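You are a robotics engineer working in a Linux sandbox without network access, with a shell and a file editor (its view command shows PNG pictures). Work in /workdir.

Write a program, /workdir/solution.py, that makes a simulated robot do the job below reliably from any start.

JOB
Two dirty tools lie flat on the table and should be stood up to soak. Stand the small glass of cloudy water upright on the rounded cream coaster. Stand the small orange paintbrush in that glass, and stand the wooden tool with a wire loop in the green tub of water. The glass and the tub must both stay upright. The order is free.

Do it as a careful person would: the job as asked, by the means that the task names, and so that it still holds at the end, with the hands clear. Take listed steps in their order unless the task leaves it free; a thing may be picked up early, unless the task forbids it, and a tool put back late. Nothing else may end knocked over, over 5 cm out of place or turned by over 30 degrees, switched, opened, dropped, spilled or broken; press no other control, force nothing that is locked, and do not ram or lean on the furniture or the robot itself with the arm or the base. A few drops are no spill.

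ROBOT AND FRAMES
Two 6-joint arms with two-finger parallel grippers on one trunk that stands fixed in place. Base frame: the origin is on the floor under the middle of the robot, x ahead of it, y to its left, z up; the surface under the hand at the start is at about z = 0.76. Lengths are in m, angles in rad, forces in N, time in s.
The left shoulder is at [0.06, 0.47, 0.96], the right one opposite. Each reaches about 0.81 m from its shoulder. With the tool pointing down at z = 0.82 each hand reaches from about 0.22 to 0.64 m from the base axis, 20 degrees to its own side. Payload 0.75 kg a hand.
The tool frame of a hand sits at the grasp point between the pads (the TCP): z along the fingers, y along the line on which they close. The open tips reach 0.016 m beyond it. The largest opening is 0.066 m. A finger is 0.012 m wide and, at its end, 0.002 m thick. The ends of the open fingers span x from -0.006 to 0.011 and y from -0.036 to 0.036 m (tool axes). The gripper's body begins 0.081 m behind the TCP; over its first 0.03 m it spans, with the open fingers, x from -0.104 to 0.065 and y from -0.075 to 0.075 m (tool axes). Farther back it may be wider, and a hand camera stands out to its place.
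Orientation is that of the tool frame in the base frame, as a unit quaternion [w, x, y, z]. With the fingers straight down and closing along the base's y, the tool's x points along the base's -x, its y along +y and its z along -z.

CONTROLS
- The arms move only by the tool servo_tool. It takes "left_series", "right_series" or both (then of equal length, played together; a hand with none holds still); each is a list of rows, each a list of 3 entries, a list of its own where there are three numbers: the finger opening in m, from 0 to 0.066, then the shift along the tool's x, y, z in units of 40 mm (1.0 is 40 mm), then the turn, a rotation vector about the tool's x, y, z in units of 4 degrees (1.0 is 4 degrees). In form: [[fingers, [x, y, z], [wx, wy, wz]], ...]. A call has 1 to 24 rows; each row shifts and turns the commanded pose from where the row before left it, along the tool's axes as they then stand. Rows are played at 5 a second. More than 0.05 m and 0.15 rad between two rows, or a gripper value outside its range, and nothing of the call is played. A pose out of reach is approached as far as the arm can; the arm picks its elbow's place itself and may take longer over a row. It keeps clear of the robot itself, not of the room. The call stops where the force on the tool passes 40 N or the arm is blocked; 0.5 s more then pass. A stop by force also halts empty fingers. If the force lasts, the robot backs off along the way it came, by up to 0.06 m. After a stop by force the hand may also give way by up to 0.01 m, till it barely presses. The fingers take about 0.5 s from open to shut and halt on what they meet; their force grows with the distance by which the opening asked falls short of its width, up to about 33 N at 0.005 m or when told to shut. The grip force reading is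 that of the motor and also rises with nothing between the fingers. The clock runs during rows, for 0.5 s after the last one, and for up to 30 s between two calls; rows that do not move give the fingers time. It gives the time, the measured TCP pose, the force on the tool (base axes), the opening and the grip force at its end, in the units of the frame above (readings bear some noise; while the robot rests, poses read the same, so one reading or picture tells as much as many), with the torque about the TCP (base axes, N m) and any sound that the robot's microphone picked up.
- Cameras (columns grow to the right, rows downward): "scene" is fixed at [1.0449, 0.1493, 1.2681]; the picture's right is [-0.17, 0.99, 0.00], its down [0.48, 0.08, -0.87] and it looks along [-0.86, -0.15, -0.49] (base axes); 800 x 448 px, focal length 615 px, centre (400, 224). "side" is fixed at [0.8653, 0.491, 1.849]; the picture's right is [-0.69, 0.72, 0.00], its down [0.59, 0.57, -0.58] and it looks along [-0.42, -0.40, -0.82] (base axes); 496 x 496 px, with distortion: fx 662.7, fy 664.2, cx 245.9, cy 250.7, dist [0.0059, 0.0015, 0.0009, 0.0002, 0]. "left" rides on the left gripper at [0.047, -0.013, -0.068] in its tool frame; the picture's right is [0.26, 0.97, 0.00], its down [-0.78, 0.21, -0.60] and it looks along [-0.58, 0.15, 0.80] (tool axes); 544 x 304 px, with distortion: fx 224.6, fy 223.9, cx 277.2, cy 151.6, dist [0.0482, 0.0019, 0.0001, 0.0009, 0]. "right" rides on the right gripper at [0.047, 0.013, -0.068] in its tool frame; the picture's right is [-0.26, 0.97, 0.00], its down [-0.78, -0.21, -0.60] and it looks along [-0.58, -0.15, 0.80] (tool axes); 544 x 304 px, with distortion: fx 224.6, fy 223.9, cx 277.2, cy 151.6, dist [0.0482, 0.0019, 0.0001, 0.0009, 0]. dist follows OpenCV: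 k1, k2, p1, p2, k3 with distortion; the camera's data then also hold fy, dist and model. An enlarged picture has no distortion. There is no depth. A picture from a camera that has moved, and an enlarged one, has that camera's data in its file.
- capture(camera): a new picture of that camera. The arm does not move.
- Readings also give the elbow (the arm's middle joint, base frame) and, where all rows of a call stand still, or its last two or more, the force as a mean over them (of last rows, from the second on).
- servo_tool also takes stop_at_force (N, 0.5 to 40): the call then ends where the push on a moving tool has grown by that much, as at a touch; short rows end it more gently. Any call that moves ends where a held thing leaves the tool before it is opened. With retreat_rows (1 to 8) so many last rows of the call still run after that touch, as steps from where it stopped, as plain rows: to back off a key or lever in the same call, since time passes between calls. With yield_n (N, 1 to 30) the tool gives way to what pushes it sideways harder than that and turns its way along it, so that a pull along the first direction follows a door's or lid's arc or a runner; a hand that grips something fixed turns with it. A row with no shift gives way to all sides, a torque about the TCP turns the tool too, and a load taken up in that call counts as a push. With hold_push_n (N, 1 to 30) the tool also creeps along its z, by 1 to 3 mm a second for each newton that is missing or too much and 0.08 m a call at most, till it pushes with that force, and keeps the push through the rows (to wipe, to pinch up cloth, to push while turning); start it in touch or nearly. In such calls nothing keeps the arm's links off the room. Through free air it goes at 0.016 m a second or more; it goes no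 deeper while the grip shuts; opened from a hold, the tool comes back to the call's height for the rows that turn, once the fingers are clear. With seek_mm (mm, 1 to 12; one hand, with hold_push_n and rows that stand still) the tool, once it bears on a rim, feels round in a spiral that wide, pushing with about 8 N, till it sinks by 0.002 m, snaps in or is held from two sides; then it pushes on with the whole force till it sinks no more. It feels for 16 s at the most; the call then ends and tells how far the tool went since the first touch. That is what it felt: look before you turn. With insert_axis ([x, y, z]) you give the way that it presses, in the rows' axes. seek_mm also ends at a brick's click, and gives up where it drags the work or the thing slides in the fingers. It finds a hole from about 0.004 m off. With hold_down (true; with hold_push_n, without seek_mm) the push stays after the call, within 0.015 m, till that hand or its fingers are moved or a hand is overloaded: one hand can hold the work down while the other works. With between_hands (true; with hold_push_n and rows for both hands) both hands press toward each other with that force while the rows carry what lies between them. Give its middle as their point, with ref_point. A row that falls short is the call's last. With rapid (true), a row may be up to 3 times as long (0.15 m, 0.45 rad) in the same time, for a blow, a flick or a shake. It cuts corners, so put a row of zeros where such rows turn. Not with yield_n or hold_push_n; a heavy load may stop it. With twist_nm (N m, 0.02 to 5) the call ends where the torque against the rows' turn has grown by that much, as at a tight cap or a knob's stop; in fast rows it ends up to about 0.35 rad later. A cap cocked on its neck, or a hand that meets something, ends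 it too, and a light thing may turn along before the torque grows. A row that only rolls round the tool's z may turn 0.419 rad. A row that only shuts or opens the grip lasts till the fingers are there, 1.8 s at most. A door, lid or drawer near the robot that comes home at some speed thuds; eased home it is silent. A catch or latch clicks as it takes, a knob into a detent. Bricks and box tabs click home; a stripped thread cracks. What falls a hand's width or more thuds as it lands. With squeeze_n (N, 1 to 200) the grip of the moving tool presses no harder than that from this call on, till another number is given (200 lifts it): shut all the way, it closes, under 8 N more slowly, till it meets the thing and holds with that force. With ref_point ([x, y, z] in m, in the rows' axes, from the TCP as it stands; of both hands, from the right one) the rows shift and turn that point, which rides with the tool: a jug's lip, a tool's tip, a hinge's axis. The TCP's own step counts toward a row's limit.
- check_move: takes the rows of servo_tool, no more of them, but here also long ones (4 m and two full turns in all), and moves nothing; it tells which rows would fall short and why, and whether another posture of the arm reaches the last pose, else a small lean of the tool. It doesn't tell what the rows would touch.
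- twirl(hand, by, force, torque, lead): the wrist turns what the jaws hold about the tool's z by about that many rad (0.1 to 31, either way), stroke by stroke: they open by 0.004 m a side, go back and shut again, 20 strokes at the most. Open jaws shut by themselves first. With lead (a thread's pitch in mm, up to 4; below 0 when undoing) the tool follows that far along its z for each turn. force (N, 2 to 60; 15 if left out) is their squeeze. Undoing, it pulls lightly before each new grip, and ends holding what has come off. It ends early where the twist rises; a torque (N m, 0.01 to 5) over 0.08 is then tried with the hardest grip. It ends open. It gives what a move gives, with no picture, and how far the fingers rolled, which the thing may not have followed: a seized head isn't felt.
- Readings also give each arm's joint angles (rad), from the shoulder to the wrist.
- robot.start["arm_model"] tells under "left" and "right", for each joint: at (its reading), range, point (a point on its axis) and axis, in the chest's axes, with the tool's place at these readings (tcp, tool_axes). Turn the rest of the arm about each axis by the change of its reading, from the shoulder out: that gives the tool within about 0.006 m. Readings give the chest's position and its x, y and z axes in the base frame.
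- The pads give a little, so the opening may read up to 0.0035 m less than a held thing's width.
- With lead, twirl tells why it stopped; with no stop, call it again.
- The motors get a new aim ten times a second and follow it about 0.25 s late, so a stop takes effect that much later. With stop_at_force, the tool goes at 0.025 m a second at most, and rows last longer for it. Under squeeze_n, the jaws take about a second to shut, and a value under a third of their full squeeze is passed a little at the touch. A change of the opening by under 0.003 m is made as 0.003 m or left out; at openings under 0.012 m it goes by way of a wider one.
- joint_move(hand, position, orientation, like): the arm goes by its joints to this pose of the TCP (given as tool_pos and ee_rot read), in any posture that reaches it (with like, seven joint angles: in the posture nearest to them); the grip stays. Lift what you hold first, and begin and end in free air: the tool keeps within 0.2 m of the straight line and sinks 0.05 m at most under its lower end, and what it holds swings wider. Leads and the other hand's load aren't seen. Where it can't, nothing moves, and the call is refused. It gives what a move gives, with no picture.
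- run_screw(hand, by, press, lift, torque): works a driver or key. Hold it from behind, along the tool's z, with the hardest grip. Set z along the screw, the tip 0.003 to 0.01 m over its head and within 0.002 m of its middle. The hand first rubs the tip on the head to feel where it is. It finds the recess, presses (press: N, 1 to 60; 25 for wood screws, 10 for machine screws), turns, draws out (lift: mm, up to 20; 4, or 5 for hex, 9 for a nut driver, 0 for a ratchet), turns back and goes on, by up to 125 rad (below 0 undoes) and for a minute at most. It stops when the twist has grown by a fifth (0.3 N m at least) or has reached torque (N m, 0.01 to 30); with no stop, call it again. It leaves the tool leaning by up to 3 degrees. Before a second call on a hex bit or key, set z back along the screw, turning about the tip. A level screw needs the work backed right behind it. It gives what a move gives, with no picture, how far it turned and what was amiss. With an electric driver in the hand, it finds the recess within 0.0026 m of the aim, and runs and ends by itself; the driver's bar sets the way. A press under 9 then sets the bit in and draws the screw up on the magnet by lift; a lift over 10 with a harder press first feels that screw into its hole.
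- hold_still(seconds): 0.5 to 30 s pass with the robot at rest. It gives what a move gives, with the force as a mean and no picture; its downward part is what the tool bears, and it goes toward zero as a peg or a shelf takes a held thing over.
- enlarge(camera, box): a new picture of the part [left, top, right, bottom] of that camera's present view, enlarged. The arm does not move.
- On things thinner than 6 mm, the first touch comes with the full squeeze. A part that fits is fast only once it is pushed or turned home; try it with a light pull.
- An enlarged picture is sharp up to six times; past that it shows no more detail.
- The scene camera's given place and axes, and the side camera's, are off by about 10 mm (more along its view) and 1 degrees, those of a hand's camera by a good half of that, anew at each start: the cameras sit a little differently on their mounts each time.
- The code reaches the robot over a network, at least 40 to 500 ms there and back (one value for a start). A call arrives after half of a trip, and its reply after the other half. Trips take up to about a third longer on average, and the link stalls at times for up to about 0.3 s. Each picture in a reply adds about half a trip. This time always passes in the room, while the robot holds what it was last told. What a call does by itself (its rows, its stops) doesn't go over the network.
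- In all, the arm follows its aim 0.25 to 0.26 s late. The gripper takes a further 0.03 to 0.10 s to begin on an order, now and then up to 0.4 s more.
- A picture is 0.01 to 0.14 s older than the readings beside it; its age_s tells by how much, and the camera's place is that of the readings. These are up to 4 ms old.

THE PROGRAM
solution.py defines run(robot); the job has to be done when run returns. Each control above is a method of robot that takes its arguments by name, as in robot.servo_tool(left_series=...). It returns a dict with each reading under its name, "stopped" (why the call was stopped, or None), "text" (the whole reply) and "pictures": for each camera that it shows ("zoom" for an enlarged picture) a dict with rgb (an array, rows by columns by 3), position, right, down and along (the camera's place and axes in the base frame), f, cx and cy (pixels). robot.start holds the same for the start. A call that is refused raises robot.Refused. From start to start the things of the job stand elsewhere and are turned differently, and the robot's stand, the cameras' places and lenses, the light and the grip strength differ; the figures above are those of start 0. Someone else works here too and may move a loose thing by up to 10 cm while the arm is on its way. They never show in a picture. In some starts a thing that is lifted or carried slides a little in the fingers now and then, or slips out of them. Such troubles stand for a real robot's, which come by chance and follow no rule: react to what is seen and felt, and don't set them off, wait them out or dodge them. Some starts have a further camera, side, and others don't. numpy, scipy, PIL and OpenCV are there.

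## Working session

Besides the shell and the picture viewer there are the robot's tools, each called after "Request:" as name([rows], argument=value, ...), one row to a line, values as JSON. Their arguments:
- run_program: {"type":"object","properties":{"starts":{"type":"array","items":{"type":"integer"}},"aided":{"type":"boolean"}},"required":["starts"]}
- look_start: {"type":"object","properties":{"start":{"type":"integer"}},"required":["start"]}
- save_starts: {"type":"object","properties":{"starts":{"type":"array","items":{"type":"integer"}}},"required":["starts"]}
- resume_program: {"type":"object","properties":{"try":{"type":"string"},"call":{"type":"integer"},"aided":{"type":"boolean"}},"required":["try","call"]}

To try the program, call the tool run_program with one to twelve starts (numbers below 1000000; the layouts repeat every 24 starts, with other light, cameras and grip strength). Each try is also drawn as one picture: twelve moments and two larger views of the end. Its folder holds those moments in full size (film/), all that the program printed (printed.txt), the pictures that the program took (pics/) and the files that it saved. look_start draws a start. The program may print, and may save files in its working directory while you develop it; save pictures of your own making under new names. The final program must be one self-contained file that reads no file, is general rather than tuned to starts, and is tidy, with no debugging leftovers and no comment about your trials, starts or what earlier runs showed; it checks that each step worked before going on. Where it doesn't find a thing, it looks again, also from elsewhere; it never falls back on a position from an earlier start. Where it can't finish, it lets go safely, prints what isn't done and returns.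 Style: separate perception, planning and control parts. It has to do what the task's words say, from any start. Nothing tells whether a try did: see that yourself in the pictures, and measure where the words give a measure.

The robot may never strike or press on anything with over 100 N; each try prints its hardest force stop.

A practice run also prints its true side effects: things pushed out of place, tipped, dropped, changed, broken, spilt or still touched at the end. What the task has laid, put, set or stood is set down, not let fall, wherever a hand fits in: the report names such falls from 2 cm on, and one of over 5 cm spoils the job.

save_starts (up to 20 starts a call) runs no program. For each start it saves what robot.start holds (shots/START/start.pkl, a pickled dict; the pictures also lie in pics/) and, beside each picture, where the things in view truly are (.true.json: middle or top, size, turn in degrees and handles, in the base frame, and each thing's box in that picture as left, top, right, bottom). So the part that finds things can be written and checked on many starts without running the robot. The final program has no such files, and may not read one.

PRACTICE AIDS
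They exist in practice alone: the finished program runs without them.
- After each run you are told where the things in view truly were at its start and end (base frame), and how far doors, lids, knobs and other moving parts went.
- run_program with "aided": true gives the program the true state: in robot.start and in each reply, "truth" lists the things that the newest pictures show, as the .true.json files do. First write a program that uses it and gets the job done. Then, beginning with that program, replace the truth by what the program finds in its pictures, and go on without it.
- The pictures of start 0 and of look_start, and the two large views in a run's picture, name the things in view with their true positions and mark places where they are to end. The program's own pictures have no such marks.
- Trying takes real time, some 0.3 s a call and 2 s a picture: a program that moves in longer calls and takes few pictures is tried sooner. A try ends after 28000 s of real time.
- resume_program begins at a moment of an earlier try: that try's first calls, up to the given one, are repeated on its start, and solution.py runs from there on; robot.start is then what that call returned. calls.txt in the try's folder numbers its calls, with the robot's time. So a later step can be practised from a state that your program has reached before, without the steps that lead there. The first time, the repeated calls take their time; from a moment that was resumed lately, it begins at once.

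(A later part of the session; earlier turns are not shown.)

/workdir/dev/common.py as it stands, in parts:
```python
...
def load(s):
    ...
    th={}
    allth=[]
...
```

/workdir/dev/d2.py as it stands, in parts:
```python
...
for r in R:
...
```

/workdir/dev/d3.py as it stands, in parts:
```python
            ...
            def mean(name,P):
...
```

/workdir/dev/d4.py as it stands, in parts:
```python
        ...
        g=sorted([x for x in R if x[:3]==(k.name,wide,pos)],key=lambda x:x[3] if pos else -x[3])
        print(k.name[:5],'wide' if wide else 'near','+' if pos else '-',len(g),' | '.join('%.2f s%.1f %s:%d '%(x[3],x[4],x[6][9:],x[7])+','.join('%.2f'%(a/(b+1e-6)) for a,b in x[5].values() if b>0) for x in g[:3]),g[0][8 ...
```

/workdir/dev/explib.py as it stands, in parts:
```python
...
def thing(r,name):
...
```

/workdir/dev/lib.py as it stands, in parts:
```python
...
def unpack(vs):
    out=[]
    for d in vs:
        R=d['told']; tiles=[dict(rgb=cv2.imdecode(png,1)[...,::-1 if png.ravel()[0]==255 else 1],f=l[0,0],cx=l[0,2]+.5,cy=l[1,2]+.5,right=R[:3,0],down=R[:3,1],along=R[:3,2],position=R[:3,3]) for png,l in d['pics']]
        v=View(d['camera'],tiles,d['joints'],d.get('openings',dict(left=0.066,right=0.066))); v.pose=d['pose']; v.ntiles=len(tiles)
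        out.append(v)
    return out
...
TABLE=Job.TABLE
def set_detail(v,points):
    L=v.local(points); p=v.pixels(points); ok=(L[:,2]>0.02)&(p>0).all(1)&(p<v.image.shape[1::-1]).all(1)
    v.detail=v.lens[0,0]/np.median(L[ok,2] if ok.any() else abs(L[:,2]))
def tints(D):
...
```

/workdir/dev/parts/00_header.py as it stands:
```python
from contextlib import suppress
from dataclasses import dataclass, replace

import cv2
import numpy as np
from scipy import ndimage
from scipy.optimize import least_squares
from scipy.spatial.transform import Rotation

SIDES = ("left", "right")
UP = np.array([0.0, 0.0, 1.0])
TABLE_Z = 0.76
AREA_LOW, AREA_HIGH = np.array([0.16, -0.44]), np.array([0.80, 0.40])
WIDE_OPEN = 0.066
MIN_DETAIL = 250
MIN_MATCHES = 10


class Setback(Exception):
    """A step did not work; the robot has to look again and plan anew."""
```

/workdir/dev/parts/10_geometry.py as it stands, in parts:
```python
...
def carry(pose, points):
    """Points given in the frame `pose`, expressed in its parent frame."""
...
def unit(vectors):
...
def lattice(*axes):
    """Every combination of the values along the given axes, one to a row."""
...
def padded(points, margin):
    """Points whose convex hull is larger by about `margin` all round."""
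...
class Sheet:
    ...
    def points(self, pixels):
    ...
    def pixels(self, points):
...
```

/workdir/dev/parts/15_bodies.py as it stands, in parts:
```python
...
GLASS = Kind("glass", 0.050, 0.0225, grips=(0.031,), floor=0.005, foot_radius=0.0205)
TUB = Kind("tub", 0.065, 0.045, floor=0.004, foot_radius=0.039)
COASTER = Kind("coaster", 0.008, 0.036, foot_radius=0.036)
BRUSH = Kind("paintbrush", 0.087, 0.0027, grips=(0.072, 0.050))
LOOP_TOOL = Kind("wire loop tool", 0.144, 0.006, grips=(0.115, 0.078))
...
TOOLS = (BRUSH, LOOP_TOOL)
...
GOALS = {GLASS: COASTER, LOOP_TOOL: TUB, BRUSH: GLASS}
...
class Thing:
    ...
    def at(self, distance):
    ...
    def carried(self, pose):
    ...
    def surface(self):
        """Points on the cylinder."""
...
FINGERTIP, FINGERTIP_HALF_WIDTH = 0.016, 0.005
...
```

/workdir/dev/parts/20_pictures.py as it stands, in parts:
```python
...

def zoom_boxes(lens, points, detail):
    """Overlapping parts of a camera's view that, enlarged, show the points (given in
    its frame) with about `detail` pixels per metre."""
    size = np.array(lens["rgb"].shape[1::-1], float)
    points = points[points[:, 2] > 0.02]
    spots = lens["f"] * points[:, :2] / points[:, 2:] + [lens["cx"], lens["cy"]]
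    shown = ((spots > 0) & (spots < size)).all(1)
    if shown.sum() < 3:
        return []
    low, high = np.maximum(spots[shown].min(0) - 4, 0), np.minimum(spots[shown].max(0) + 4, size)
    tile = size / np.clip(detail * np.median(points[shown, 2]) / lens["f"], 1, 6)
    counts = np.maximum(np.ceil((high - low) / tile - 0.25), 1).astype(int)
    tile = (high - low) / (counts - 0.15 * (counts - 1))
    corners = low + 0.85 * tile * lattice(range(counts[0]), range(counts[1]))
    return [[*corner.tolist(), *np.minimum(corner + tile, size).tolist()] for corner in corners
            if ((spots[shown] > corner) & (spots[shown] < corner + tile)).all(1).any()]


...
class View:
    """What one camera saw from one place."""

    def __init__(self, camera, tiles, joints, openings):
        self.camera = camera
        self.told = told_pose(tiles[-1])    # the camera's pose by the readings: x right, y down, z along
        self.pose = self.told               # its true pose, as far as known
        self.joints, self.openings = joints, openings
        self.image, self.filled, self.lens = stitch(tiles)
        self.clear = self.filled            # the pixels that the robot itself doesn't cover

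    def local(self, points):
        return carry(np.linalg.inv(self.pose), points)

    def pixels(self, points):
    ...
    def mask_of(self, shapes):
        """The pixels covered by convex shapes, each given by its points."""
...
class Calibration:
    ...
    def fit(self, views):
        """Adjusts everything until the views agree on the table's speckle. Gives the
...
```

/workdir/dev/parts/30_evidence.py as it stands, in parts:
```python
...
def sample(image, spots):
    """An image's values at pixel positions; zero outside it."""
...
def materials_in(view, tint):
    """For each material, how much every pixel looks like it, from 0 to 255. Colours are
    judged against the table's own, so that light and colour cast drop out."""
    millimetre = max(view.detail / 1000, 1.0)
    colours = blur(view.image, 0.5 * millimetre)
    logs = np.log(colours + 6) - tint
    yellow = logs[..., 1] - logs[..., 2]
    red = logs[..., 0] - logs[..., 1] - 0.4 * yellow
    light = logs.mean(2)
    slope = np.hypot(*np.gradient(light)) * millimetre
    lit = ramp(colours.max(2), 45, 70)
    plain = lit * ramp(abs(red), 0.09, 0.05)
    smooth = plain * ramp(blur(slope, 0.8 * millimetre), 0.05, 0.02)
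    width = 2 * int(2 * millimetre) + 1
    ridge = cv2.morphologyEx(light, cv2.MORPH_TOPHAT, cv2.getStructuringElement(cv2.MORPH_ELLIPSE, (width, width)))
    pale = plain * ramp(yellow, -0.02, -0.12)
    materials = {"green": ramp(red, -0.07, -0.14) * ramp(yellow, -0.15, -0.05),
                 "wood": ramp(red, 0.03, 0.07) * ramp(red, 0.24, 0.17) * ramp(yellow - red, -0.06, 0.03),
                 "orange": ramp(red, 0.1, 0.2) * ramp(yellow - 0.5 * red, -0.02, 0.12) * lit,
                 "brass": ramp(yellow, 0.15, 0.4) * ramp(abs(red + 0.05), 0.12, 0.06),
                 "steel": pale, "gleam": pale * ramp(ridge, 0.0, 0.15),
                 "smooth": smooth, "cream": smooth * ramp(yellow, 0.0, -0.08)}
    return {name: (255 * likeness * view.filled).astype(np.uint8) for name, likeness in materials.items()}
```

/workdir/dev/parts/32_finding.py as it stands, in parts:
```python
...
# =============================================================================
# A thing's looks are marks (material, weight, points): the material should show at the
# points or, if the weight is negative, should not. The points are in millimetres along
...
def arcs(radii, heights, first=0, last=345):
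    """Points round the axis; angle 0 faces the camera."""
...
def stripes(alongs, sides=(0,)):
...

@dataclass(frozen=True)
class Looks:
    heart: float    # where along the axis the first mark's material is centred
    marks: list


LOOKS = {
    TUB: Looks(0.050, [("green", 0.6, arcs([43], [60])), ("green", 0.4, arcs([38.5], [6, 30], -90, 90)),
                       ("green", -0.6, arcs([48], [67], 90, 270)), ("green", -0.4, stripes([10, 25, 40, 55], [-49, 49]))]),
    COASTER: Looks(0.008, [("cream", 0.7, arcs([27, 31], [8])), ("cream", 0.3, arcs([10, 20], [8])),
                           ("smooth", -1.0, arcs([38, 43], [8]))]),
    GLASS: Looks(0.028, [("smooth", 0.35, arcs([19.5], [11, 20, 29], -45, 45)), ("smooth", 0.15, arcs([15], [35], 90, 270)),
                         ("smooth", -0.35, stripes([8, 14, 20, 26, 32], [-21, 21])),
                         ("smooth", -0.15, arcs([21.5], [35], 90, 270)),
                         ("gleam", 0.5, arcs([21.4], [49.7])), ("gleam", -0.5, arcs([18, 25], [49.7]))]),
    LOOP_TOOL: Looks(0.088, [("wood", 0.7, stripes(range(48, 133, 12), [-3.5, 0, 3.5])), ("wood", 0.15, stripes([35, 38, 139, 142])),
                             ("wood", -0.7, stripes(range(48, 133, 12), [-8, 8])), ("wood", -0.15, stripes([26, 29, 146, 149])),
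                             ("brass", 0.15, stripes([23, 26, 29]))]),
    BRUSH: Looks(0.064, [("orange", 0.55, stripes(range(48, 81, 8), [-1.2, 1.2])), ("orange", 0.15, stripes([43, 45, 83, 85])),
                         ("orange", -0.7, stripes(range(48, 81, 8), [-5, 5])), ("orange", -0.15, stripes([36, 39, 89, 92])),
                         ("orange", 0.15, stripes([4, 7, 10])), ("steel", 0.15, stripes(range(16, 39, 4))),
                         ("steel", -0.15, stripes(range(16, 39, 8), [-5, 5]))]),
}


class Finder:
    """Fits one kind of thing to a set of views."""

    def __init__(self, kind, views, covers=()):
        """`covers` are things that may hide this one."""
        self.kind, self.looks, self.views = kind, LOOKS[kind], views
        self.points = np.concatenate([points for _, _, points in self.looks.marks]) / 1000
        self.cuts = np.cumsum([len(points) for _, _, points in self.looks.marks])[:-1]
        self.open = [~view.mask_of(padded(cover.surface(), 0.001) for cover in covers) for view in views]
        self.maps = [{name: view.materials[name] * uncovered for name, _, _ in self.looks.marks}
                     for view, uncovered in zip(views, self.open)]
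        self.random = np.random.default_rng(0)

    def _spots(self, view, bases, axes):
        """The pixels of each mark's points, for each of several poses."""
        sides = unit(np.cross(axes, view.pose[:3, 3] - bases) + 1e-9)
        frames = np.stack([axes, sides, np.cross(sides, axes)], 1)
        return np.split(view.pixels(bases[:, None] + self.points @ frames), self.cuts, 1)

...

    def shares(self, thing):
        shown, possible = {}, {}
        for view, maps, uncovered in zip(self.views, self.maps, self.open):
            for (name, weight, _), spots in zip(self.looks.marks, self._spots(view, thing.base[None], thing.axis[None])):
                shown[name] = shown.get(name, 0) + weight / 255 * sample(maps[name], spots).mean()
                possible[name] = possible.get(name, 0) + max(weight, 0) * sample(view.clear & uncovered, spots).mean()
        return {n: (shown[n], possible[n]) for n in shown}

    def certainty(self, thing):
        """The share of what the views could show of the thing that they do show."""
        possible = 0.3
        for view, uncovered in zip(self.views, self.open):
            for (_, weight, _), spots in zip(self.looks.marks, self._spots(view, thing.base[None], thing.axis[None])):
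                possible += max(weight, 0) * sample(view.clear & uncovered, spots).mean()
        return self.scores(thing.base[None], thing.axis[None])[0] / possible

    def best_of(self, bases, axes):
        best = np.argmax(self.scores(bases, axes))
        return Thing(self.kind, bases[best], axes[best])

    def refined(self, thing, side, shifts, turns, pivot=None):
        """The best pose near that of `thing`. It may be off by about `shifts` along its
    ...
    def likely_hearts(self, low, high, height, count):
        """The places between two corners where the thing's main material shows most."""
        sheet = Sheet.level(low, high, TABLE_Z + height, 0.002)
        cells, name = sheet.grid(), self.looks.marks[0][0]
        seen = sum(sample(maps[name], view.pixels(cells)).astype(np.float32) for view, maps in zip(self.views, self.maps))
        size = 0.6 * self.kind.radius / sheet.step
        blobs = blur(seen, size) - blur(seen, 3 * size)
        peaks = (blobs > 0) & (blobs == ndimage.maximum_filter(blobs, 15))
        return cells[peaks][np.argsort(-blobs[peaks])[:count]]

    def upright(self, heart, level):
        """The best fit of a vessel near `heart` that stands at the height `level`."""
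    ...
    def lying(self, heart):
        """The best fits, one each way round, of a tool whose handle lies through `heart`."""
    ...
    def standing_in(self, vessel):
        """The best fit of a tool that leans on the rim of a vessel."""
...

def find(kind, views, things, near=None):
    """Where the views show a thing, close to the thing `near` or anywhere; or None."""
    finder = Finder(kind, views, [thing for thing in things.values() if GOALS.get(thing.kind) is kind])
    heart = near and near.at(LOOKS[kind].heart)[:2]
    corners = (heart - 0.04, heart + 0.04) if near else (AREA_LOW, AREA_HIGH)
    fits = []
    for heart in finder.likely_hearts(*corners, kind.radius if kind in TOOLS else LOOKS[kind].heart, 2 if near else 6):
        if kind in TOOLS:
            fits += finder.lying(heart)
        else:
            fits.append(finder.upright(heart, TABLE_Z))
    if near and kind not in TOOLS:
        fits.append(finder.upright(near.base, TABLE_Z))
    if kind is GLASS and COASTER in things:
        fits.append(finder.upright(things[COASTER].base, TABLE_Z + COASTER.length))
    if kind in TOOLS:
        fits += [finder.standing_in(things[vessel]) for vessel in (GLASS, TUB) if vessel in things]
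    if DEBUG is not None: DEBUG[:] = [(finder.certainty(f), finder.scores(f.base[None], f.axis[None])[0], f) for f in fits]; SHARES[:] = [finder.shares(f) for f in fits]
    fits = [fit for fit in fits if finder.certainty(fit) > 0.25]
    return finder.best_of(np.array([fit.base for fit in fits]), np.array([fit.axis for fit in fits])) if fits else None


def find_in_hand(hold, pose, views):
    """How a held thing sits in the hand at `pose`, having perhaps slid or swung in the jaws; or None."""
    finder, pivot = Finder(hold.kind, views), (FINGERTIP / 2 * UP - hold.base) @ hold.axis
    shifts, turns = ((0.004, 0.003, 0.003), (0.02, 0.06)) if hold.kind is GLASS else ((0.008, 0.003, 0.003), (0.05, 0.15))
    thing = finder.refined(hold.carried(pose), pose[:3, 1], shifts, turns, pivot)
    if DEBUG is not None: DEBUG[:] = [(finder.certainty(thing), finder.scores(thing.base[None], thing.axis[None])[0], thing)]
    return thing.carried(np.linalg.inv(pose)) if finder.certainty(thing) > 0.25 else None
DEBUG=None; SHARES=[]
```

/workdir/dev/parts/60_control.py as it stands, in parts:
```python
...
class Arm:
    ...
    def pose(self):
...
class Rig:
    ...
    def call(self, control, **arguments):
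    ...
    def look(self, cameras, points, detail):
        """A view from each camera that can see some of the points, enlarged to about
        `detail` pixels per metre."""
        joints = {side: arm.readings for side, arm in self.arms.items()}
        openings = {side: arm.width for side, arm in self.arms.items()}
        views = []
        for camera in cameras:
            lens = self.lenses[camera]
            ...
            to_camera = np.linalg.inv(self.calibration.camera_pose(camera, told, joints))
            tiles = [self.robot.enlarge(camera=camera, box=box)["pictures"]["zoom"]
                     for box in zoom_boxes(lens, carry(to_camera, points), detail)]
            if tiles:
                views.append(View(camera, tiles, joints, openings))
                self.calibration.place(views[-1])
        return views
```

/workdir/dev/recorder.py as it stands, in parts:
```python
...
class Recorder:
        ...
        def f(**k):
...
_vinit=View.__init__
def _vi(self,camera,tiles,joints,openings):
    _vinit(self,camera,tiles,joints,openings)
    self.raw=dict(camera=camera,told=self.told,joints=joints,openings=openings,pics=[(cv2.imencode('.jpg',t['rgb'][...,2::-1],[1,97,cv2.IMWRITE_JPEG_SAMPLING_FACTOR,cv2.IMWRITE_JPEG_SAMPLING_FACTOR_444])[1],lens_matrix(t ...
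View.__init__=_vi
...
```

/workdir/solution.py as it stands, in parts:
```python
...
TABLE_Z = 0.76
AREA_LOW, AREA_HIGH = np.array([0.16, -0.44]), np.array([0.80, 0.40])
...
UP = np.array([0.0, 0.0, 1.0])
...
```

```bash
cd /workdir/dev; export OMP_NUM_THREADS=1 OPENBLAS_NUM_THREADS=1; python3 - <<'E'
s=open('parts/32_finding.py').read()
a=s.index('@dataclass(frozen=True)\nclass Looks'); b=s.index('    def _spots')
s=s[:a]+'''@dataclass(frozen=True)
class Looks:
    heart: float    # where along the axis the first mark's material is centred
    marks: list
    needs: dict     # how clearly materials must show for a fit to count
    covers: tuple   # things that may hide it or pass for it


LOOKS = {
    TUB: Looks(0.050, [
        ("green", 0.6, arcs([43], [60])), ("green", 0.4, arcs([38.5], [6, 30], -90, 90)),
        ("green", -0.6, arcs([48], [67], 90, 270)), ("green", -0.4, stripes([10, 25, 40, 55], [-49, 49]))],
        {"green": 0.35}, (LOOP_TOOL,)),
    COASTER: Looks(0.008, [
        ("cream", 0.7, arcs([27, 31], [8])), ("cream", 0.3, arcs([10, 20], [8])), ("cream", -1.0, arcs([38, 43], [8]))],
        {"cream": 0.3}, (GLASS, TUB)),
    GLASS: Looks(0.028, [
        ("smooth", 0.35, arcs([19.5], [11, 20, 29], -45, 45)), ("smooth", -0.35, stripes(range(8, 33, 6), [-21, 21])),
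        ("smooth", 0.15, arcs([15], [35], 90, 270)), ("smooth", -0.15, arcs([21.5], [35], 90, 270)),
        ("gleam", 0.5, arcs([21.4], [49.7])), ("gleam", -0.5, arcs([18, 25], [49.7]))],
        {"smooth": 0.25, "gleam": 0.15}, (BRUSH,)),
    LOOP_TOOL: Looks(0.088, [
        ("wood", 0.7, stripes(range(48, 133, 12), [-3.5, 0, 3.5])), ("wood", -0.7, stripes(range(48, 133, 12), [-8, 8])),
        ("wood", 0.15, stripes([35, 38, 139, 142])), ("wood", -0.15, stripes([26, 29, 146, 149])),
        ("brass", 0.15, stripes([23, 26, 29]))],
        {"wood": 0.4}, (BRUSH,)),
    BRUSH: Looks(0.064, [
        ("orange", 0.55, stripes(range(48, 81, 8), [-1.2, 1.2])), ("orange", -0.7, stripes(range(48, 81, 8), [-5, 5])),
        ("orange", 0.15, stripes([43, 45, 83, 85])), ("orange", -0.15, stripes([36, 39, 89, 92])),
        ("orange", 0.15, stripes([4, 7, 10])),
        ("steel", 0.15, stripes(range(16, 39, 4))), ("steel", -0.15, stripes(range(16, 39, 8), [-5, 5]))],
        {"orange": 0.3}, (LOOP_TOOL,)),
}


class Finder:
    """Fits one kind of thing to the masked parts of some views."""

    def __init__(self, kind, views, masks):
        self.kind, self.looks, self.views, self.masks = kind, LOOKS[kind], views, masks
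        self.points = np.concatenate([points for _, _, points in self.looks.marks]) / 1000
        self.cuts = np.cumsum([len(points) for _, _, points in self.looks.marks])[:-1]
        self.maps = [{name: view.materials[name] * mask for name, _, _ in self.looks.marks}
                     for view, mask in zip(views, masks)]
        self.random = np.random.default_rng(0)

'''+s[b:]
a=s.index('    def shares'); b=s.index('    def best_of')
s=s[:a]+'''    def shares(self, thing):
        """For each material: how much of what the views could show of it they do show.
        It falls toward zero where they could show little."""
        shown, possible = defaultdict(float), defaultdict(lambda: 0.25)
        for view, maps, mask in zip(self.views, self.maps, self.masks):
            for (name, weight, _), spots in zip(self.looks.marks, self._spots(view, thing.base[None], thing.axis[None])):
                shown[name] += weight / 255 * sample(maps[name], spots).mean()
                possible[name] += max(weight, 0) * sample(mask & view.clear, spots).mean()
        return {name: shown[name] / possible[name] for name in shown}

    def confirms(self, thing):
        shares = self.shares(thing)
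        return all(shares[name] > least for name, least in self.looks.needs.items())

    def certainty(self, thing):
        shares = self.shares(thing)
        return min(shares[name] / least for name, least in self.looks.needs.items())

'''+s[b:]
s=s.replace('''    finder = Finder(kind, views, [thing for thing in things.values() if GOALS.get(thing.kind) is kind])
''','''    covers = [padded(things[cover].surface(), 0.001) for cover in LOOKS[kind].covers if cover in things]
    finder = Finder(kind, views, [view.clear & ~view.mask_of(covers) for view in views])
''').replace("if finder.certainty(fit) > 0.25]","if finder.confirms(fit)]").replace("if finder.certainty(thing) > 0.25 else","if finder.confirms(thing) else")
s=s.replace("Finder(hold.kind, views), (FINGERTIP","Finder(hold.kind, views, [view.filled for view in views]), (FINGERTIP")
s=s.replace("((0.004, 0.003, 0.003), (0.02, 0.06)) if hold.kind is GLASS else ((0.008, 0.003, 0.003), (0.05, 0.15))","((0.004, 0.001, 0.003), (0.015, 0.06)) if hold.kind is GLASS else ((0.008, 0.001, 0.003), (0.05, 0.15))")
open('parts/32_finding.py','w').write(s)
s=open('parts/00_header.py').read(); open('parts/00_header.py','w').write("from collections import defaultdict\n"+s)
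s=open('d4.py').read(); s=s.replace("'%.2f'%(a/(b+1e-6)) for a,b in x[5].values() if b>0","'%.2f'%a for a in x[5].values()"); open('d4.py','w').write(s)
E
python3 d4.py
```

```text
tub near + 33 2.32 s1.3 3:18 0.81 | 2.33 s2.2 12:26 0.82 | 2.33 s2.3 8:27 0.82 
tub near - 87 0.38 s0.3 5:27 0.13 | 0.37 s0.3 5:5 0.13 | 0.31 s0.3 20:5 0.11 [ 0.47 -0.02  0.76]
tub wide + 14 2.30 s7.4 5:0 0.81 | 2.42 s9.2 20:0 0.85 | 2.45 s8.4 13:0 0.86 
tub wide - 13 0.35 s0.3 20:0 0.12 | 0.31 s0.3 4:0 0.11 | 0.31 s0.3 2:0 0.11 [0.83 0.24 0.76]
coast near + 22 1.35 s0.5 5:10 0.40 | 1.44 s0.9 4:8 0.43 | 1.56 s0.7 4:10 0.47 
coast near - 74 0.46 s0.3 4:12 0.14 | 0.46 s0.3 8:22 0.14 | 0.36 s0.3 12:17 0.11 [ 0.37 -0.19  0.76]
coast wide + 12 2.15 s1.1 2:20 0.65 | 2.32 s5.4 20:0 0.70 | 2.66 s7.4 12:0 0.80 
coast wide - 14 1.30 s0.6 5:19 0.39 | 1.27 s0.6 5:15 0.38 | 1.27 s1.9 20:0 0.38 [0.38 0.21 0.76]
glass near + 37 1.35 s0.7 4:19 0.44,0.20 | 1.57 s1.1 2:26 0.39,0.55 | 1.63 s1.0 2:24 0.41,0.43 
glass near - 75 0.40 s0.4 4:12 0.26,0.06 | 0.37 s0.3 3:14 0.15,0.06 | 0.36 s0.2 8:15 0.13,0.05 [ 0.36 -0.18  0.76]
glass wide + 14 1.42 s1.4 2:20 0.62,0.21 | 1.74 s1.2 5:19 0.65,0.26 | 2.12 s1.2 5:15 0.61,0.32 
glass wide - 14 0.39 s0.3 1:0 0.13,0.06 | 0.37 s0.3 2:20 0.27,0.05 | 0.30 s0.2 5:19 0.07,0.06 [ 0.21 -0.44  0.76]
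wire  near + 14 1.72 s1.6 8:22 0.69,0.33 | 1.84 s2.5 13:30 0.74,0.58 | 1.85 s1.9 7:22 0.74,0.43 
wire  near - 119 1.10 s0.8 13:37 0.44,0.01 | 1.06 s0.8 13:35 0.42,0.01 | 0.97 s0.7 1:17 0.39,0.00 [0.54 0.08 0.77]
wire  wide + 14 1.52 s1.7 2:20 0.61,0.00 | 1.78 s5.9 4:0 0.71,0.48 | 1.98 s1.8 5:19 0.79,0.64 
wire  wide - 14 0.82 s1.0 2:20 0.33,0.09 | 0.58 s0.6 5:19 0.23,0.00 | 0.56 s0.6 5:15 0.22,0.01 [ 0.35 -0.2   0.77]
paint near + 14 1.41 s1.4 4:12 0.42,0.46 | 1.91 s2.0 3:23 0.57,0.59 | 2.02 s1.8 20:19 0.61,0.55 
paint near - 120 0.80 s0.6 13:17 0.24,0.14 | 0.75 s0.4 7:15 0.23,0.01 | 0.73 s0.3 0:15 0.22,0.10 [ 0.3  -0.06  0.76]
paint wide + 14 1.69 s4.0 4:0 0.51,0.56 | 1.93 s5.9 13:0 0.58,0.68 | 1.94 s7.4 20:0 0.58,0.69 
paint wide - 14 1.03 s0.8 2:20 0.31,0.11 | 0.97 s4.1 0:0 0.29,0.70 | 0.95 s3.2 7:0 0.28,0.66 [ 0.47 -0.25  0.76]
```

```bash
cd /workdir/dev; export OMP_NUM_THREADS=1 OPENBLAS_NUM_THREADS=1; python3 - <<'E'
s=open('parts/32_finding.py').read()
a=s.index('# A thing\'s looks'); b=s.index('    def best_of')
s=s[:a]+'''
@dataclass(frozen=True)
class Cue:
    """A material shows at some points of a thing and ends before others. The points are
    in millimetres along the thing's axis, to its side and toward the camera."""
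    material: str
    weight: float
    inside: np.ndarray
    outside: np.ndarray
    least: float = -1.0     # the contrast without which a fit doesn't count


@dataclass(frozen=True)
class Looks:
    heart: float            # where along the axis the first cue's material is centred
    covers: tuple           # things that may hide this one or pass for it
    cues: list


def arcs(radii, heights, first=0, last=345):
    """Points round the axis; the angle 0 faces the camera."""
    radius, height, angle = lattice(radii, heights, np.radians(np.arange(first, last + 1, 15))).T
    return np.c_[height, radius * np.sin(angle), radius * np.cos(angle)]


def stripes(alongs, sides=(0,)):
    return lattice(alongs, sides, [0])


LOOKS = {
    TUB: Looks(0.050, (LOOP_TOOL,), [
        Cue("green", 0.6, arcs([43], [60]), arcs([48], [67], 90, 270), 0.35),
        Cue("green", 0.4, arcs([38.5], [6, 30], -90, 90), stripes([10, 25, 40, 55], [-49, 49]))]),
    COASTER: Looks(0.008, (GLASS, TUB), [
        Cue("cream", 0.7, arcs([15, 26, 30], [8]), arcs([38, 43], [8]), 0.28),
        Cue("pale", 0.3, arcs([27, 32], [8]), arcs([38, 43, 50], [8]), 0.22)]),
    GLASS: Looks(0.028, (BRUSH,), [
        Cue("smooth", 0.35, arcs([19.5], [11, 20, 29], -45, 45), stripes(range(8, 33, 6), [-21, 21]), 0.22),
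        Cue("smooth", 0.15, arcs([15], [35], 90, 270), arcs([21.5], [35], 90, 270)),
        Cue("gleam", 0.5, arcs([21.4], [49.7]), arcs([18, 25], [49.7]), 0.13)]),
    LOOP_TOOL: Looks(0.088, (BRUSH,), [
        Cue("wood", 0.7, stripes(range(48, 133, 12), [-3.5, 0, 3.5]), stripes(range(48, 133, 12), [-8, 8]), 0.42),
        Cue("wood", 0.15, stripes([35, 38, 139, 142]), stripes([26, 29, 146, 149])),
        Cue("brass", 0.2, stripes([23, 26, 29]), stripes([23, 26, 29], [-8, 8]))]),
    BRUSH: Looks(0.064, (LOOP_TOOL,), [
        Cue("orange", 0.55, stripes(range(48, 81, 8), [-1.2, 1.2]), stripes(range(48, 81, 8), [-5, 5]), 0.35),
        Cue("orange", 0.15, stripes([43, 45, 83, 85]), stripes([36, 39, 89, 92])),
        Cue("orange", 0.15, stripes([4, 7, 10]), stripes([4, 7, 10], [-5, 5])),
        Cue("pale", 0.15, stripes(range(16, 39, 4)), stripes(range(16, 39, 8), [-5, 5]))]),
}


class Finder:
    """Fits one kind of thing to the masked parts of some views."""

    def __init__(self, kind, views, masks):
        self.kind, self.looks, self.views, self.masks = kind, LOOKS[kind], views, masks
        self.maps = [{cue.material: view.materials[cue.material] * mask for cue in self.looks.cues}
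                     for view, mask in zip(views, masks)]
        self.random = np.random.default_rng(0)

    def _contrasts(self, bases, axes):
        """The contrast of each cue and how much of it is in sight, summed over the views, for each pose."""
        contrasts, sights = np.zeros((2, len(self.looks.cues), len(bases)))
        for view, maps, mask in zip(self.views, self.maps, self.masks):
            sides = unit(np.cross(axes, view.pose[:3, 3] - bases) + 1e-9)
            frames = np.stack([axes, sides, np.cross(sides, axes)], 1) / 1000
            for index, cue in enumerate(self.looks.cues):
                inside, outside = (view.pixels(bases[:, None] + points @ frames) for points in (cue.inside, cue.outside))
                contrasts[index] += (sample(maps[cue.material], inside).mean(1) - sample(maps[cue.material], outside).mean(1)) / 255
                if len(bases) == 1:
                    sights[index] += sample(mask & view.clear, inside).mean(1)
        return contrasts, sights

    def scores(self, bases, axes):
        """How well poses fit; a perfect fit counts about 1 in every view."""
        return [cue.weight for cue in self.looks.cues] @ self._contrasts(bases, axes)[0]

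    def shares(self, thing):
        contrasts, sights = self._contrasts(thing.base[None], thing.axis[None])
        return contrasts[:, 0] / (sights[:, 0] + 0.4)

    def confirms(self, thing):
        """Whether the cues show well enough; the less of them is in sight, the more is asked."""
        return all(self.shares(thing) > [cue.least for cue in self.looks.cues])

    def certainty(self, thing):
        return min(share / cue.least for share, cue in zip(self.shares(thing), self.looks.cues) if cue.least > 0)

'''+s[b:]
s=s.replace("self.looks.marks[0][0]","self.looks.cues[0].material")
s=s.replace('''    return finder.best_of(np.array([fit.base for fit in fits]), np.array([fit.axis for fit in fits])) if fits else None
''','''    if not fits:
        return None
    merits = finder.scores(np.array([fit.base for fit in fits]), np.array([fit.axis for fit in fits]))
    if near:    # where the views can't tell a tool's ends apart, it lies as it did
        merits += [0.15 * (np.linalg.norm(fit.base - near.base) < 0.008) for fit in fits]
    return fits[np.argmax(merits)]
''')
s=s.replace('''    if kind is GLASS and COASTER in things:
''','''    if kind is COASTER and GLASS in things:
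        fits.append(finder.upright(things[GLASS].base, TABLE_Z))
    if kind is GLASS and COASTER in things:
''')
open('parts/32_finding.py','w').write(s)
s=open('parts/30_evidence.py').read(); s=s.replace('"steel": pale','"pale": pale'); open('parts/30_evidence.py','w').write(s)
s=open('d4.py').read(); s=s.replace("x[5].values()","x[5]").replace("g[:3]","g[:2]"); open('d4.py','w').write(s)
E
python3 d4.py; python3 d1.py && python3 d2.py 13 | cut -c1-140 | head -70
```

```text
tub near + 33 2.21 s1.3 3:18 0.77,0.68 | 2.29 s1.8 5:23 0.80,0.73 
tub near - 87 0.28 s0.3 5:5 0.10,0.16 | 0.21 s0.1 13:5 0.07,0.00 [ 0.38 -0.04  0.76]
tub wide + 14 2.40 s2.6 2:20 0.84,0.79 | 2.46 s2.7 5:19 0.86,0.78 
tub wide - 13 0.70 s0.2 20:0 0.25,0.00 | 0.69 s0.2 5:0 0.24,0.00 [0.82 0.17 0.76]
coast near + 22 1.25 s0.6 5:10 0.35,0.61 | 1.40 s0.9 4:8 0.42,0.31 
coast near - 78 0.68 s0.3 4:15 0.22,0.15 | 0.51 s0.3 8:22 0.14,0.13 [0.27 0.17 0.76]
coast wide + 14 1.46 s0.8 5:15 0.41,0.55 | 1.50 s0.8 5:19 0.42,0.53 
coast wide - 14 1.33 s2.0 20:0 0.37,0.40 | 1.23 s1.6 12:0 0.35,0.39 [0.63 0.32 0.76]
glass near + 37 1.63 s0.7 4:19 0.51,0.33,0.21 | 2.01 s1.2 2:28 0.69,0.32,0.26 
glass near - 75 0.49 s0.4 4:12 0.35,0.00,0.06 | 0.45 s0.3 3:14 0.22,0.00,0.06 [ 0.36 -0.18  0.76]
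glass wide + 14 1.70 s1.4 2:20 0.70,0.47,0.22 | 2.10 s1.2 5:19 0.73,0.52,0.27 
glass wide - 14 0.48 s0.3 1:0 0.13,0.12,0.06 | 0.44 s0.3 2:20 0.35,0.21,0.06 [ 0.21 -0.44  0.76]
wire  near + 14 1.60 s1.7 8:22 0.67,0.60,0.49 | 1.69 s2.1 5:20 0.71,0.73,0.83 
wire  near - 119 1.10 s0.8 13:37 0.46,0.24,0.01 | 1.02 s0.8 13:35 0.43,0.30,0.01 [0.54 0.08 0.77]
wire  wide + 14 1.54 s1.7 2:20 0.65,0.33,0.00 | 1.75 s6.2 4:0 0.73,0.54,0.55 
wire  wide - 14 0.85 s1.1 2:20 0.36,0.34,0.13 | 0.54 s0.5 5:19 0.23,0.10,-0.02 [ 0.35 -0.2   0.77]
paint near + 14 1.14 s1.4 4:12 0.40,0.42,0.44,0.67 | 1.62 s2.0 3:23 0.57,0.36,0.77,0.76 
paint near - 120 0.88 s0.6 13:17 0.31,0.17,0.00,0.11 | 0.69 s0.5 2:26 0.24,0.21,0.00,0.19 [0.34 0.05 0.76]
paint wide + 14 1.45 s4.0 4:0 0.51,0.34,0.63,0.65 | 1.54 s5.7 13:0 0.54,0.42,0.75,0.78 
paint wide - 14 0.95 s0.8 2:20 0.33,0.20,0.32,0.00 | 0.64 s1.5 13:0 0.22,0.35,-0.02,-0.00 [ 0.35 -0.23  0.76]
coast near         n=31 cert min 1.44 med 1.87 false 1.03 flip 0.00| err med 2.9 max 8.0 ang med 0.0 max 0 bias [1.  0.1 0. ] 0.3s
coast wide         n=11 cert min 2.41 med 2.87 false 1.34 flip 0.00| err med 4.0 max 6.2 ang med 0.0 max 0 bias [ 1.5 -0.3  0. ] 2.2s
glass hand hi      n=17 cert min 1.47 med 2.48 false 0.00 flip 0.00| err med 3.8 max 7.0 ang med 1.1 max 3 bias [-0.3  1.   0.4] 0.1s
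glass near         n=11 cert min 2.00 med 2.98 false 0.56 flip 0.00| err med 4.2 max 6.4 ang med 0.0 max 0 bias [0.  0.8 0. ] 0.2s
glass near hi      n=49 cert min 1.80 med 2.70 false 0.47 flip 0.00| err med 3.1 max 7.3 ang med 0.0 max 0 bias [-0.1  0.6  0. ] 0.3s
glass wide         n=11 cert min 2.48 med 2.73 false 0.41 flip 0.00| err med 3.6 max 6.1 ang med 0.0 max 0 bias [0.  0.8 0. ] 1.8s
paint hand         n=10 cert min 2.04 med 3.90 false 0.00 flip 0.00| err med 5.1 max 6.4 ang med 1.5 max 9 bias [ 3.9  0.1 -0.3] 0.0s
paint hand up      n=15 cert min 2.62 med 3.85 false 0.00 flip 0.00| err med 3.3 max 16.1 ang med 0.8 max 12 bias [-1.2  0.4 -0.9] 0.0s
paint near         n=16 cert min 1.32 med 2.10 false 0.57 flip 0.88| err med 4.5 max 6.8 ang med 0.9 max 2 bias [2.3 0.8 0. ] 0.3s
paint near up      n=20 cert min 1.42 med 1.93 false 0.94 flip 0.00| err med 3.1 max 7.2 ang med 2.4 max 4 bias [0.5 0.5 0.3] 0.3s
paint wide         n=12 cert min 1.47 med 1.93 false 0.66 flip 0.85| err med 4.1 max 6.7 ang med 0.8 max 2 bias [ 0.8 -0.2  0. ] 2.3s
tub near           n=56 cert min 2.38 med 2.49 false 0.72 flip 0.00| err med 3.7 max 8.6 ang med 0.0 max 0 bias [-1.5  1.   0. ] 0.2s
tub wide           n=11 cert min 2.65 med 2.72 false 0.70 flip 0.00| err med 4.1 max 7.6 ang med 0.0 max 0 bias [-0.2  0.4  0. ] 0.7s
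wire  hand         n=14 cert min 2.12 med 3.23 false 0.00 flip 0.00| err med 3.0 max 6.6 ang med 1.3 max 3 bias [ 0.2  1.8 -0.8] 0.0s
wire  hand up      n=14 cert min 1.16 med 3.16 false 0.00 flip 0.00| err med 5.4 max 17.3 ang med 2.1 max 36 bias [-1.   2.4  1.3] 0.0s
wire  near         n=59 cert min 0.23 med 1.83 false 0.85 flip 0.90| err med 4.9 max 77.9 ang med 0.8 max 90 bias [-1.1  0.3  0. ] 0.3s
wire  near up      n=18 cert min 0.84 med 1.85 false 0.98 flip 0.00| err med 7.5 max 12.6 ang med 1.4 max 21 bias [0.1 0.2 4.7] 0.4s
wire  wide         n=14 cert min 1.13 med 2.01 false 0.54 flip 0.90| err med 5.0 max 9.8 ang med 1.1 max 2 bias [ 1.2 -0.2  0. ] 1.9s
wire  wide up      n= 1 cert min 1.74 med 1.74 false 0.66 flip 0.00| err med 4.5 max 4.5 ang med 1.9 max 2 bias [-0.2  2.7  3.6] 0.6s
010_start0 16 hand paint up nv 4 cert 3.38 [ -4.  -6. -14.] ang 12 moved 0
010_start4 24 hand wire  up nv 4 cert 1.16 [-7.  8. 13.] ang 36 moved 0
010_start4 26 near wire   nv 8 cert 0.23 [-73.  28.   0.] ang 90 moved 69
012_start12 31 near wire  up nv 8 cert 0.84 [-3.  6.  3.] ang 21 moved 0
```

```bash
cd /workdir/dev; export OMP_NUM_THREADS=1 OPENBLAS_NUM_THREADS=1; python3 - <<'E'
s=open('parts/32_finding.py').read()
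s=s.replace("[8]), 0.28),","[8]), 0.47),").replace("[8]), 0.22)]),","[8]), 0.3)]),").replace("[-21, 21]), 0.22)","[-21, 21]), 0.3)").replace("[49.7]), 0.13)","[49.7]), 0.16)").replace("[-8, 8]), 0.42)","[-8, 8]), 0.45)").replace("[-5, 5]), 0.35)","[-5, 5]), 0.38)").replace("90, 270), 0.35)","90, 270), 0.5)")
s=s.replace("least: float = -1.0     # the contrast without which a fit doesn't count","least: float = 0.0      # the contrast, if any, without which a fit doesn't count")
a=s.index('    def shares'); b=s.index('    def best_of')
s=s[:a]+'''    def certainty(self, thing):
        """At least 1 where the cues show well enough; the less of them is in sight, the more is asked."""
        contrasts, sights = self._contrasts(thing.base[None], thing.axis[None])
        shares = contrasts[:, 0] / (sights[:, 0] + 0.4)
        return min(share / cue.least for share, cue in zip(shares, self.looks.cues) if cue.least)

'''+s[b:]
a=s.index('def find(kind')
s=s[:a]+'''def find(kind, views, things, anywhere=False):
    """Where the views show a kind of thing, or None. `things` are as last seen. Unless told
    to look anywhere, it looks only near the thing's last place and on or in the others."""
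    looks, last = LOOKS[kind], things.get(kind)
    covers = [padded(things[cover].surface(), 0.001) for cover in looks.covers if cover in things]
    finder = Finder(kind, views, [view.clear & ~view.mask_of(covers) for view in views])
    corners = (AREA_LOW, AREA_HIGH) if anywhere else last.at(looks.heart) + [[-0.04], [0.04]]
    fits = []
    for heart in finder.likely_hearts(*corners, kind.radius if kind in TOOLS else looks.heart, 8 if anywhere else 2):
        fits += finder.lying(heart) if kind in TOOLS else [finder.upright(heart, TABLE_Z)]
    if kind in TOOLS:
        fits += [finder.standing_in(things[vessel]) for vessel in (GLASS, TUB) if vessel in things]
    elif last:
        fits.append(finder.upright(last.base, TABLE_Z))
    if kind is GLASS and COASTER in things:
        fits.append(finder.upright(things[COASTER].base, TABLE_Z + COASTER.length))
    best, best_merit = None, -np.inf
    if DEBUG is not None: DEBUG[:] = [(finder.certainty(f), finder.scores(f.base[None], f.axis[None])[0], f) for f in fits]
    for fit in fits:
        # It takes less to believe that a thing is still as it was.
        unmoved = bool(last) and np.linalg.norm(fit.base - last.base) < 0.01 and fit.axis @ last.axis > 0.95
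        merit = finder.scores(fit.base[None], fit.axis[None])[0] + 0.15 * unmoved
        if merit > best_merit and finder.certainty(fit) > (EXPECTED_CERTAINTY if unmoved else 1):
            best, best_merit = fit, merit
    return best


def find_in_hand(hold, pose, views):
    """How a held thing sits in the hand at `pose`, having perhaps slid or swung in the jaws; or None."""
    finder, thing = Finder(hold.kind, views, [view.filled for view in views]), hold.carried(pose)
    shifts, turns = ((0.004, 0.001, 0.003), (0.015, 0.06)) if hold.kind is GLASS else ((0.008, 0.001, 0.003), (0.05, 0.15))
    for _ in range(2):
        between_pads = (carry(pose, FINGERTIP / 2 * UP) - thing.base) @ thing.axis
        thing = finder.refined(thing, pose[:3, 1], shifts, turns, between_pads)
    if DEBUG is not None: DEBUG[:] = [(finder.certainty(thing), finder.scores(thing.base[None], thing.axis[None])[0], thing)]
    return thing.carried(np.linalg.inv(pose)) if finder.certainty(thing) > EXPECTED_CERTAINTY else None
DEBUG=None
'''
s=s.replace('''@dataclass(frozen=True)
class Cue''','''EXPECTED_CERTAINTY = 0.6


@dataclass(frozen=True)
class Cue''')
open('parts/32_finding.py','w').write(s)

def sub(f,a,b):
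    s=open(f).read(); assert s.count(a)==1,(f,a,s.count(a)); s=s.replace(a,b); open(f,'w').write(s)
sub('parts/20_pictures.py','def __init__(self, camera, tiles, joints, openings):','def __init__(self, camera, tiles, depth, joints, openings):')
sub('parts/20_pictures.py','''doesn't cover

''','''doesn't cover
        self.detail = self.lens[0, 0] / depth    # pixels per metre at what it was aimed at
        self.materials = None

''')
sub('parts/20_pictures.py','''def zoom_boxes(lens, points, detail):
    """Overlapping parts of a camera's view that, enlarged, show the points (given in
    its frame) with about `detail` pixels per metre."""''','''def zoom_boxes(lens, points, detail):
    """Overlapping parts of a camera's view that, enlarged, show the points (given in
    its frame) with about `detail` pixels per metre; and how far off those points are.""" '''.rstrip())
sub('parts/20_pictures.py','''        return []
    low, high = np.maximum(spots''','''        return [], None
    depth = np.median(points[shown, 2])
    low, high = np.maximum(spots''')
sub('parts/20_pictures.py','detail * np.median(points[shown, 2]) / lens["f"]','detail * depth / lens["f"]')
sub('parts/20_pictures.py','.all(1).any()]\n','.all(1).any()], depth\n')
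sub('parts/60_control.py','''            tiles = [self.robot.enlarge(camera=camera, box=box)["pictures"]["zoom"]
                     for box in zoom_boxes(lens, carry(to_camera, points), detail)]
            if tiles:
                views.append(View(camera, tiles, joints, openings))
''','''            boxes, depth = zoom_boxes(lens, carry(to_camera, points), detail)
            tiles = [self.call("enlarge", camera=camera, box=box)["pictures"]["zoom"] for box in boxes]
            if tiles:
                views.append(View(camera, tiles, depth, joints, openings))
''')
sub('lib.py',"View(d['camera'],tiles,d['joints']","View(d['camera'],tiles,d.get('depth',1),d['joints']")
sub('lib.py',"def set_detail(v,points):\n","def set_detail(v,points):\n    if v.detail!=v.lens[0,0]: return\n")
sub('recorder.py',"def _vi(self,camera,tiles,joints,openings):\n    _vinit(self,camera,tiles,joints,openings)\n    self.raw=dict(","def _vi(self,camera,tiles,depth,joints,openings):\n    _vinit(self,camera,tiles,depth,joints,openings)\n    self.raw=dict(depth=depth,")
E
python3 - <<'E'
import sys; sys.path.insert(0,'/workdir/dev')
import pickle,glob
d=pickle.load(open('/workdir/runs/012_start8/data.pkl','rb'))
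print([e[3].keys() for e in d['events'] if e[1]=='enlarge'][:1]); last=None
for n,t,x in d['trace']:
    if x['name']=='small paintbrush' and (x['centre'],x['yaw'])!=last and x['centre'][2]<0.77: print(n,t,x['centre'],x['yaw']); last=(x['centre'],x['yaw'])
E
grep -h "" /workdir/runs/012_start8/calls.txt | sed -n '150,160p' | cut -c1-100; sed -n 1,3p /workdir/runs/012_start8/calls.txt | cut -c1-200
```

```text
[]
0 0 [0.447, -0.07, 0.762] -109.0
150 162.7 [0.432, -0.123, 0.762] -109.0
182 194.8 [0.432, -0.122, 0.762] -109.0
150 162.7 s servo_tool
151 163.5 s servo_tool
152 163.5 s enlarge
153 163.6 s enlarge
154 163.8 s enlarge
155 163.8 s enlarge
156 166.3 s servo_tool
157 171.3 s servo_tool
158 173.1 s servo_tool
159 173.8 s servo_tool
160 173.9 s enlarge
1 4.6 s servo_tool
2 5.3 s servo_tool
3 9.9 s servo_tool
```

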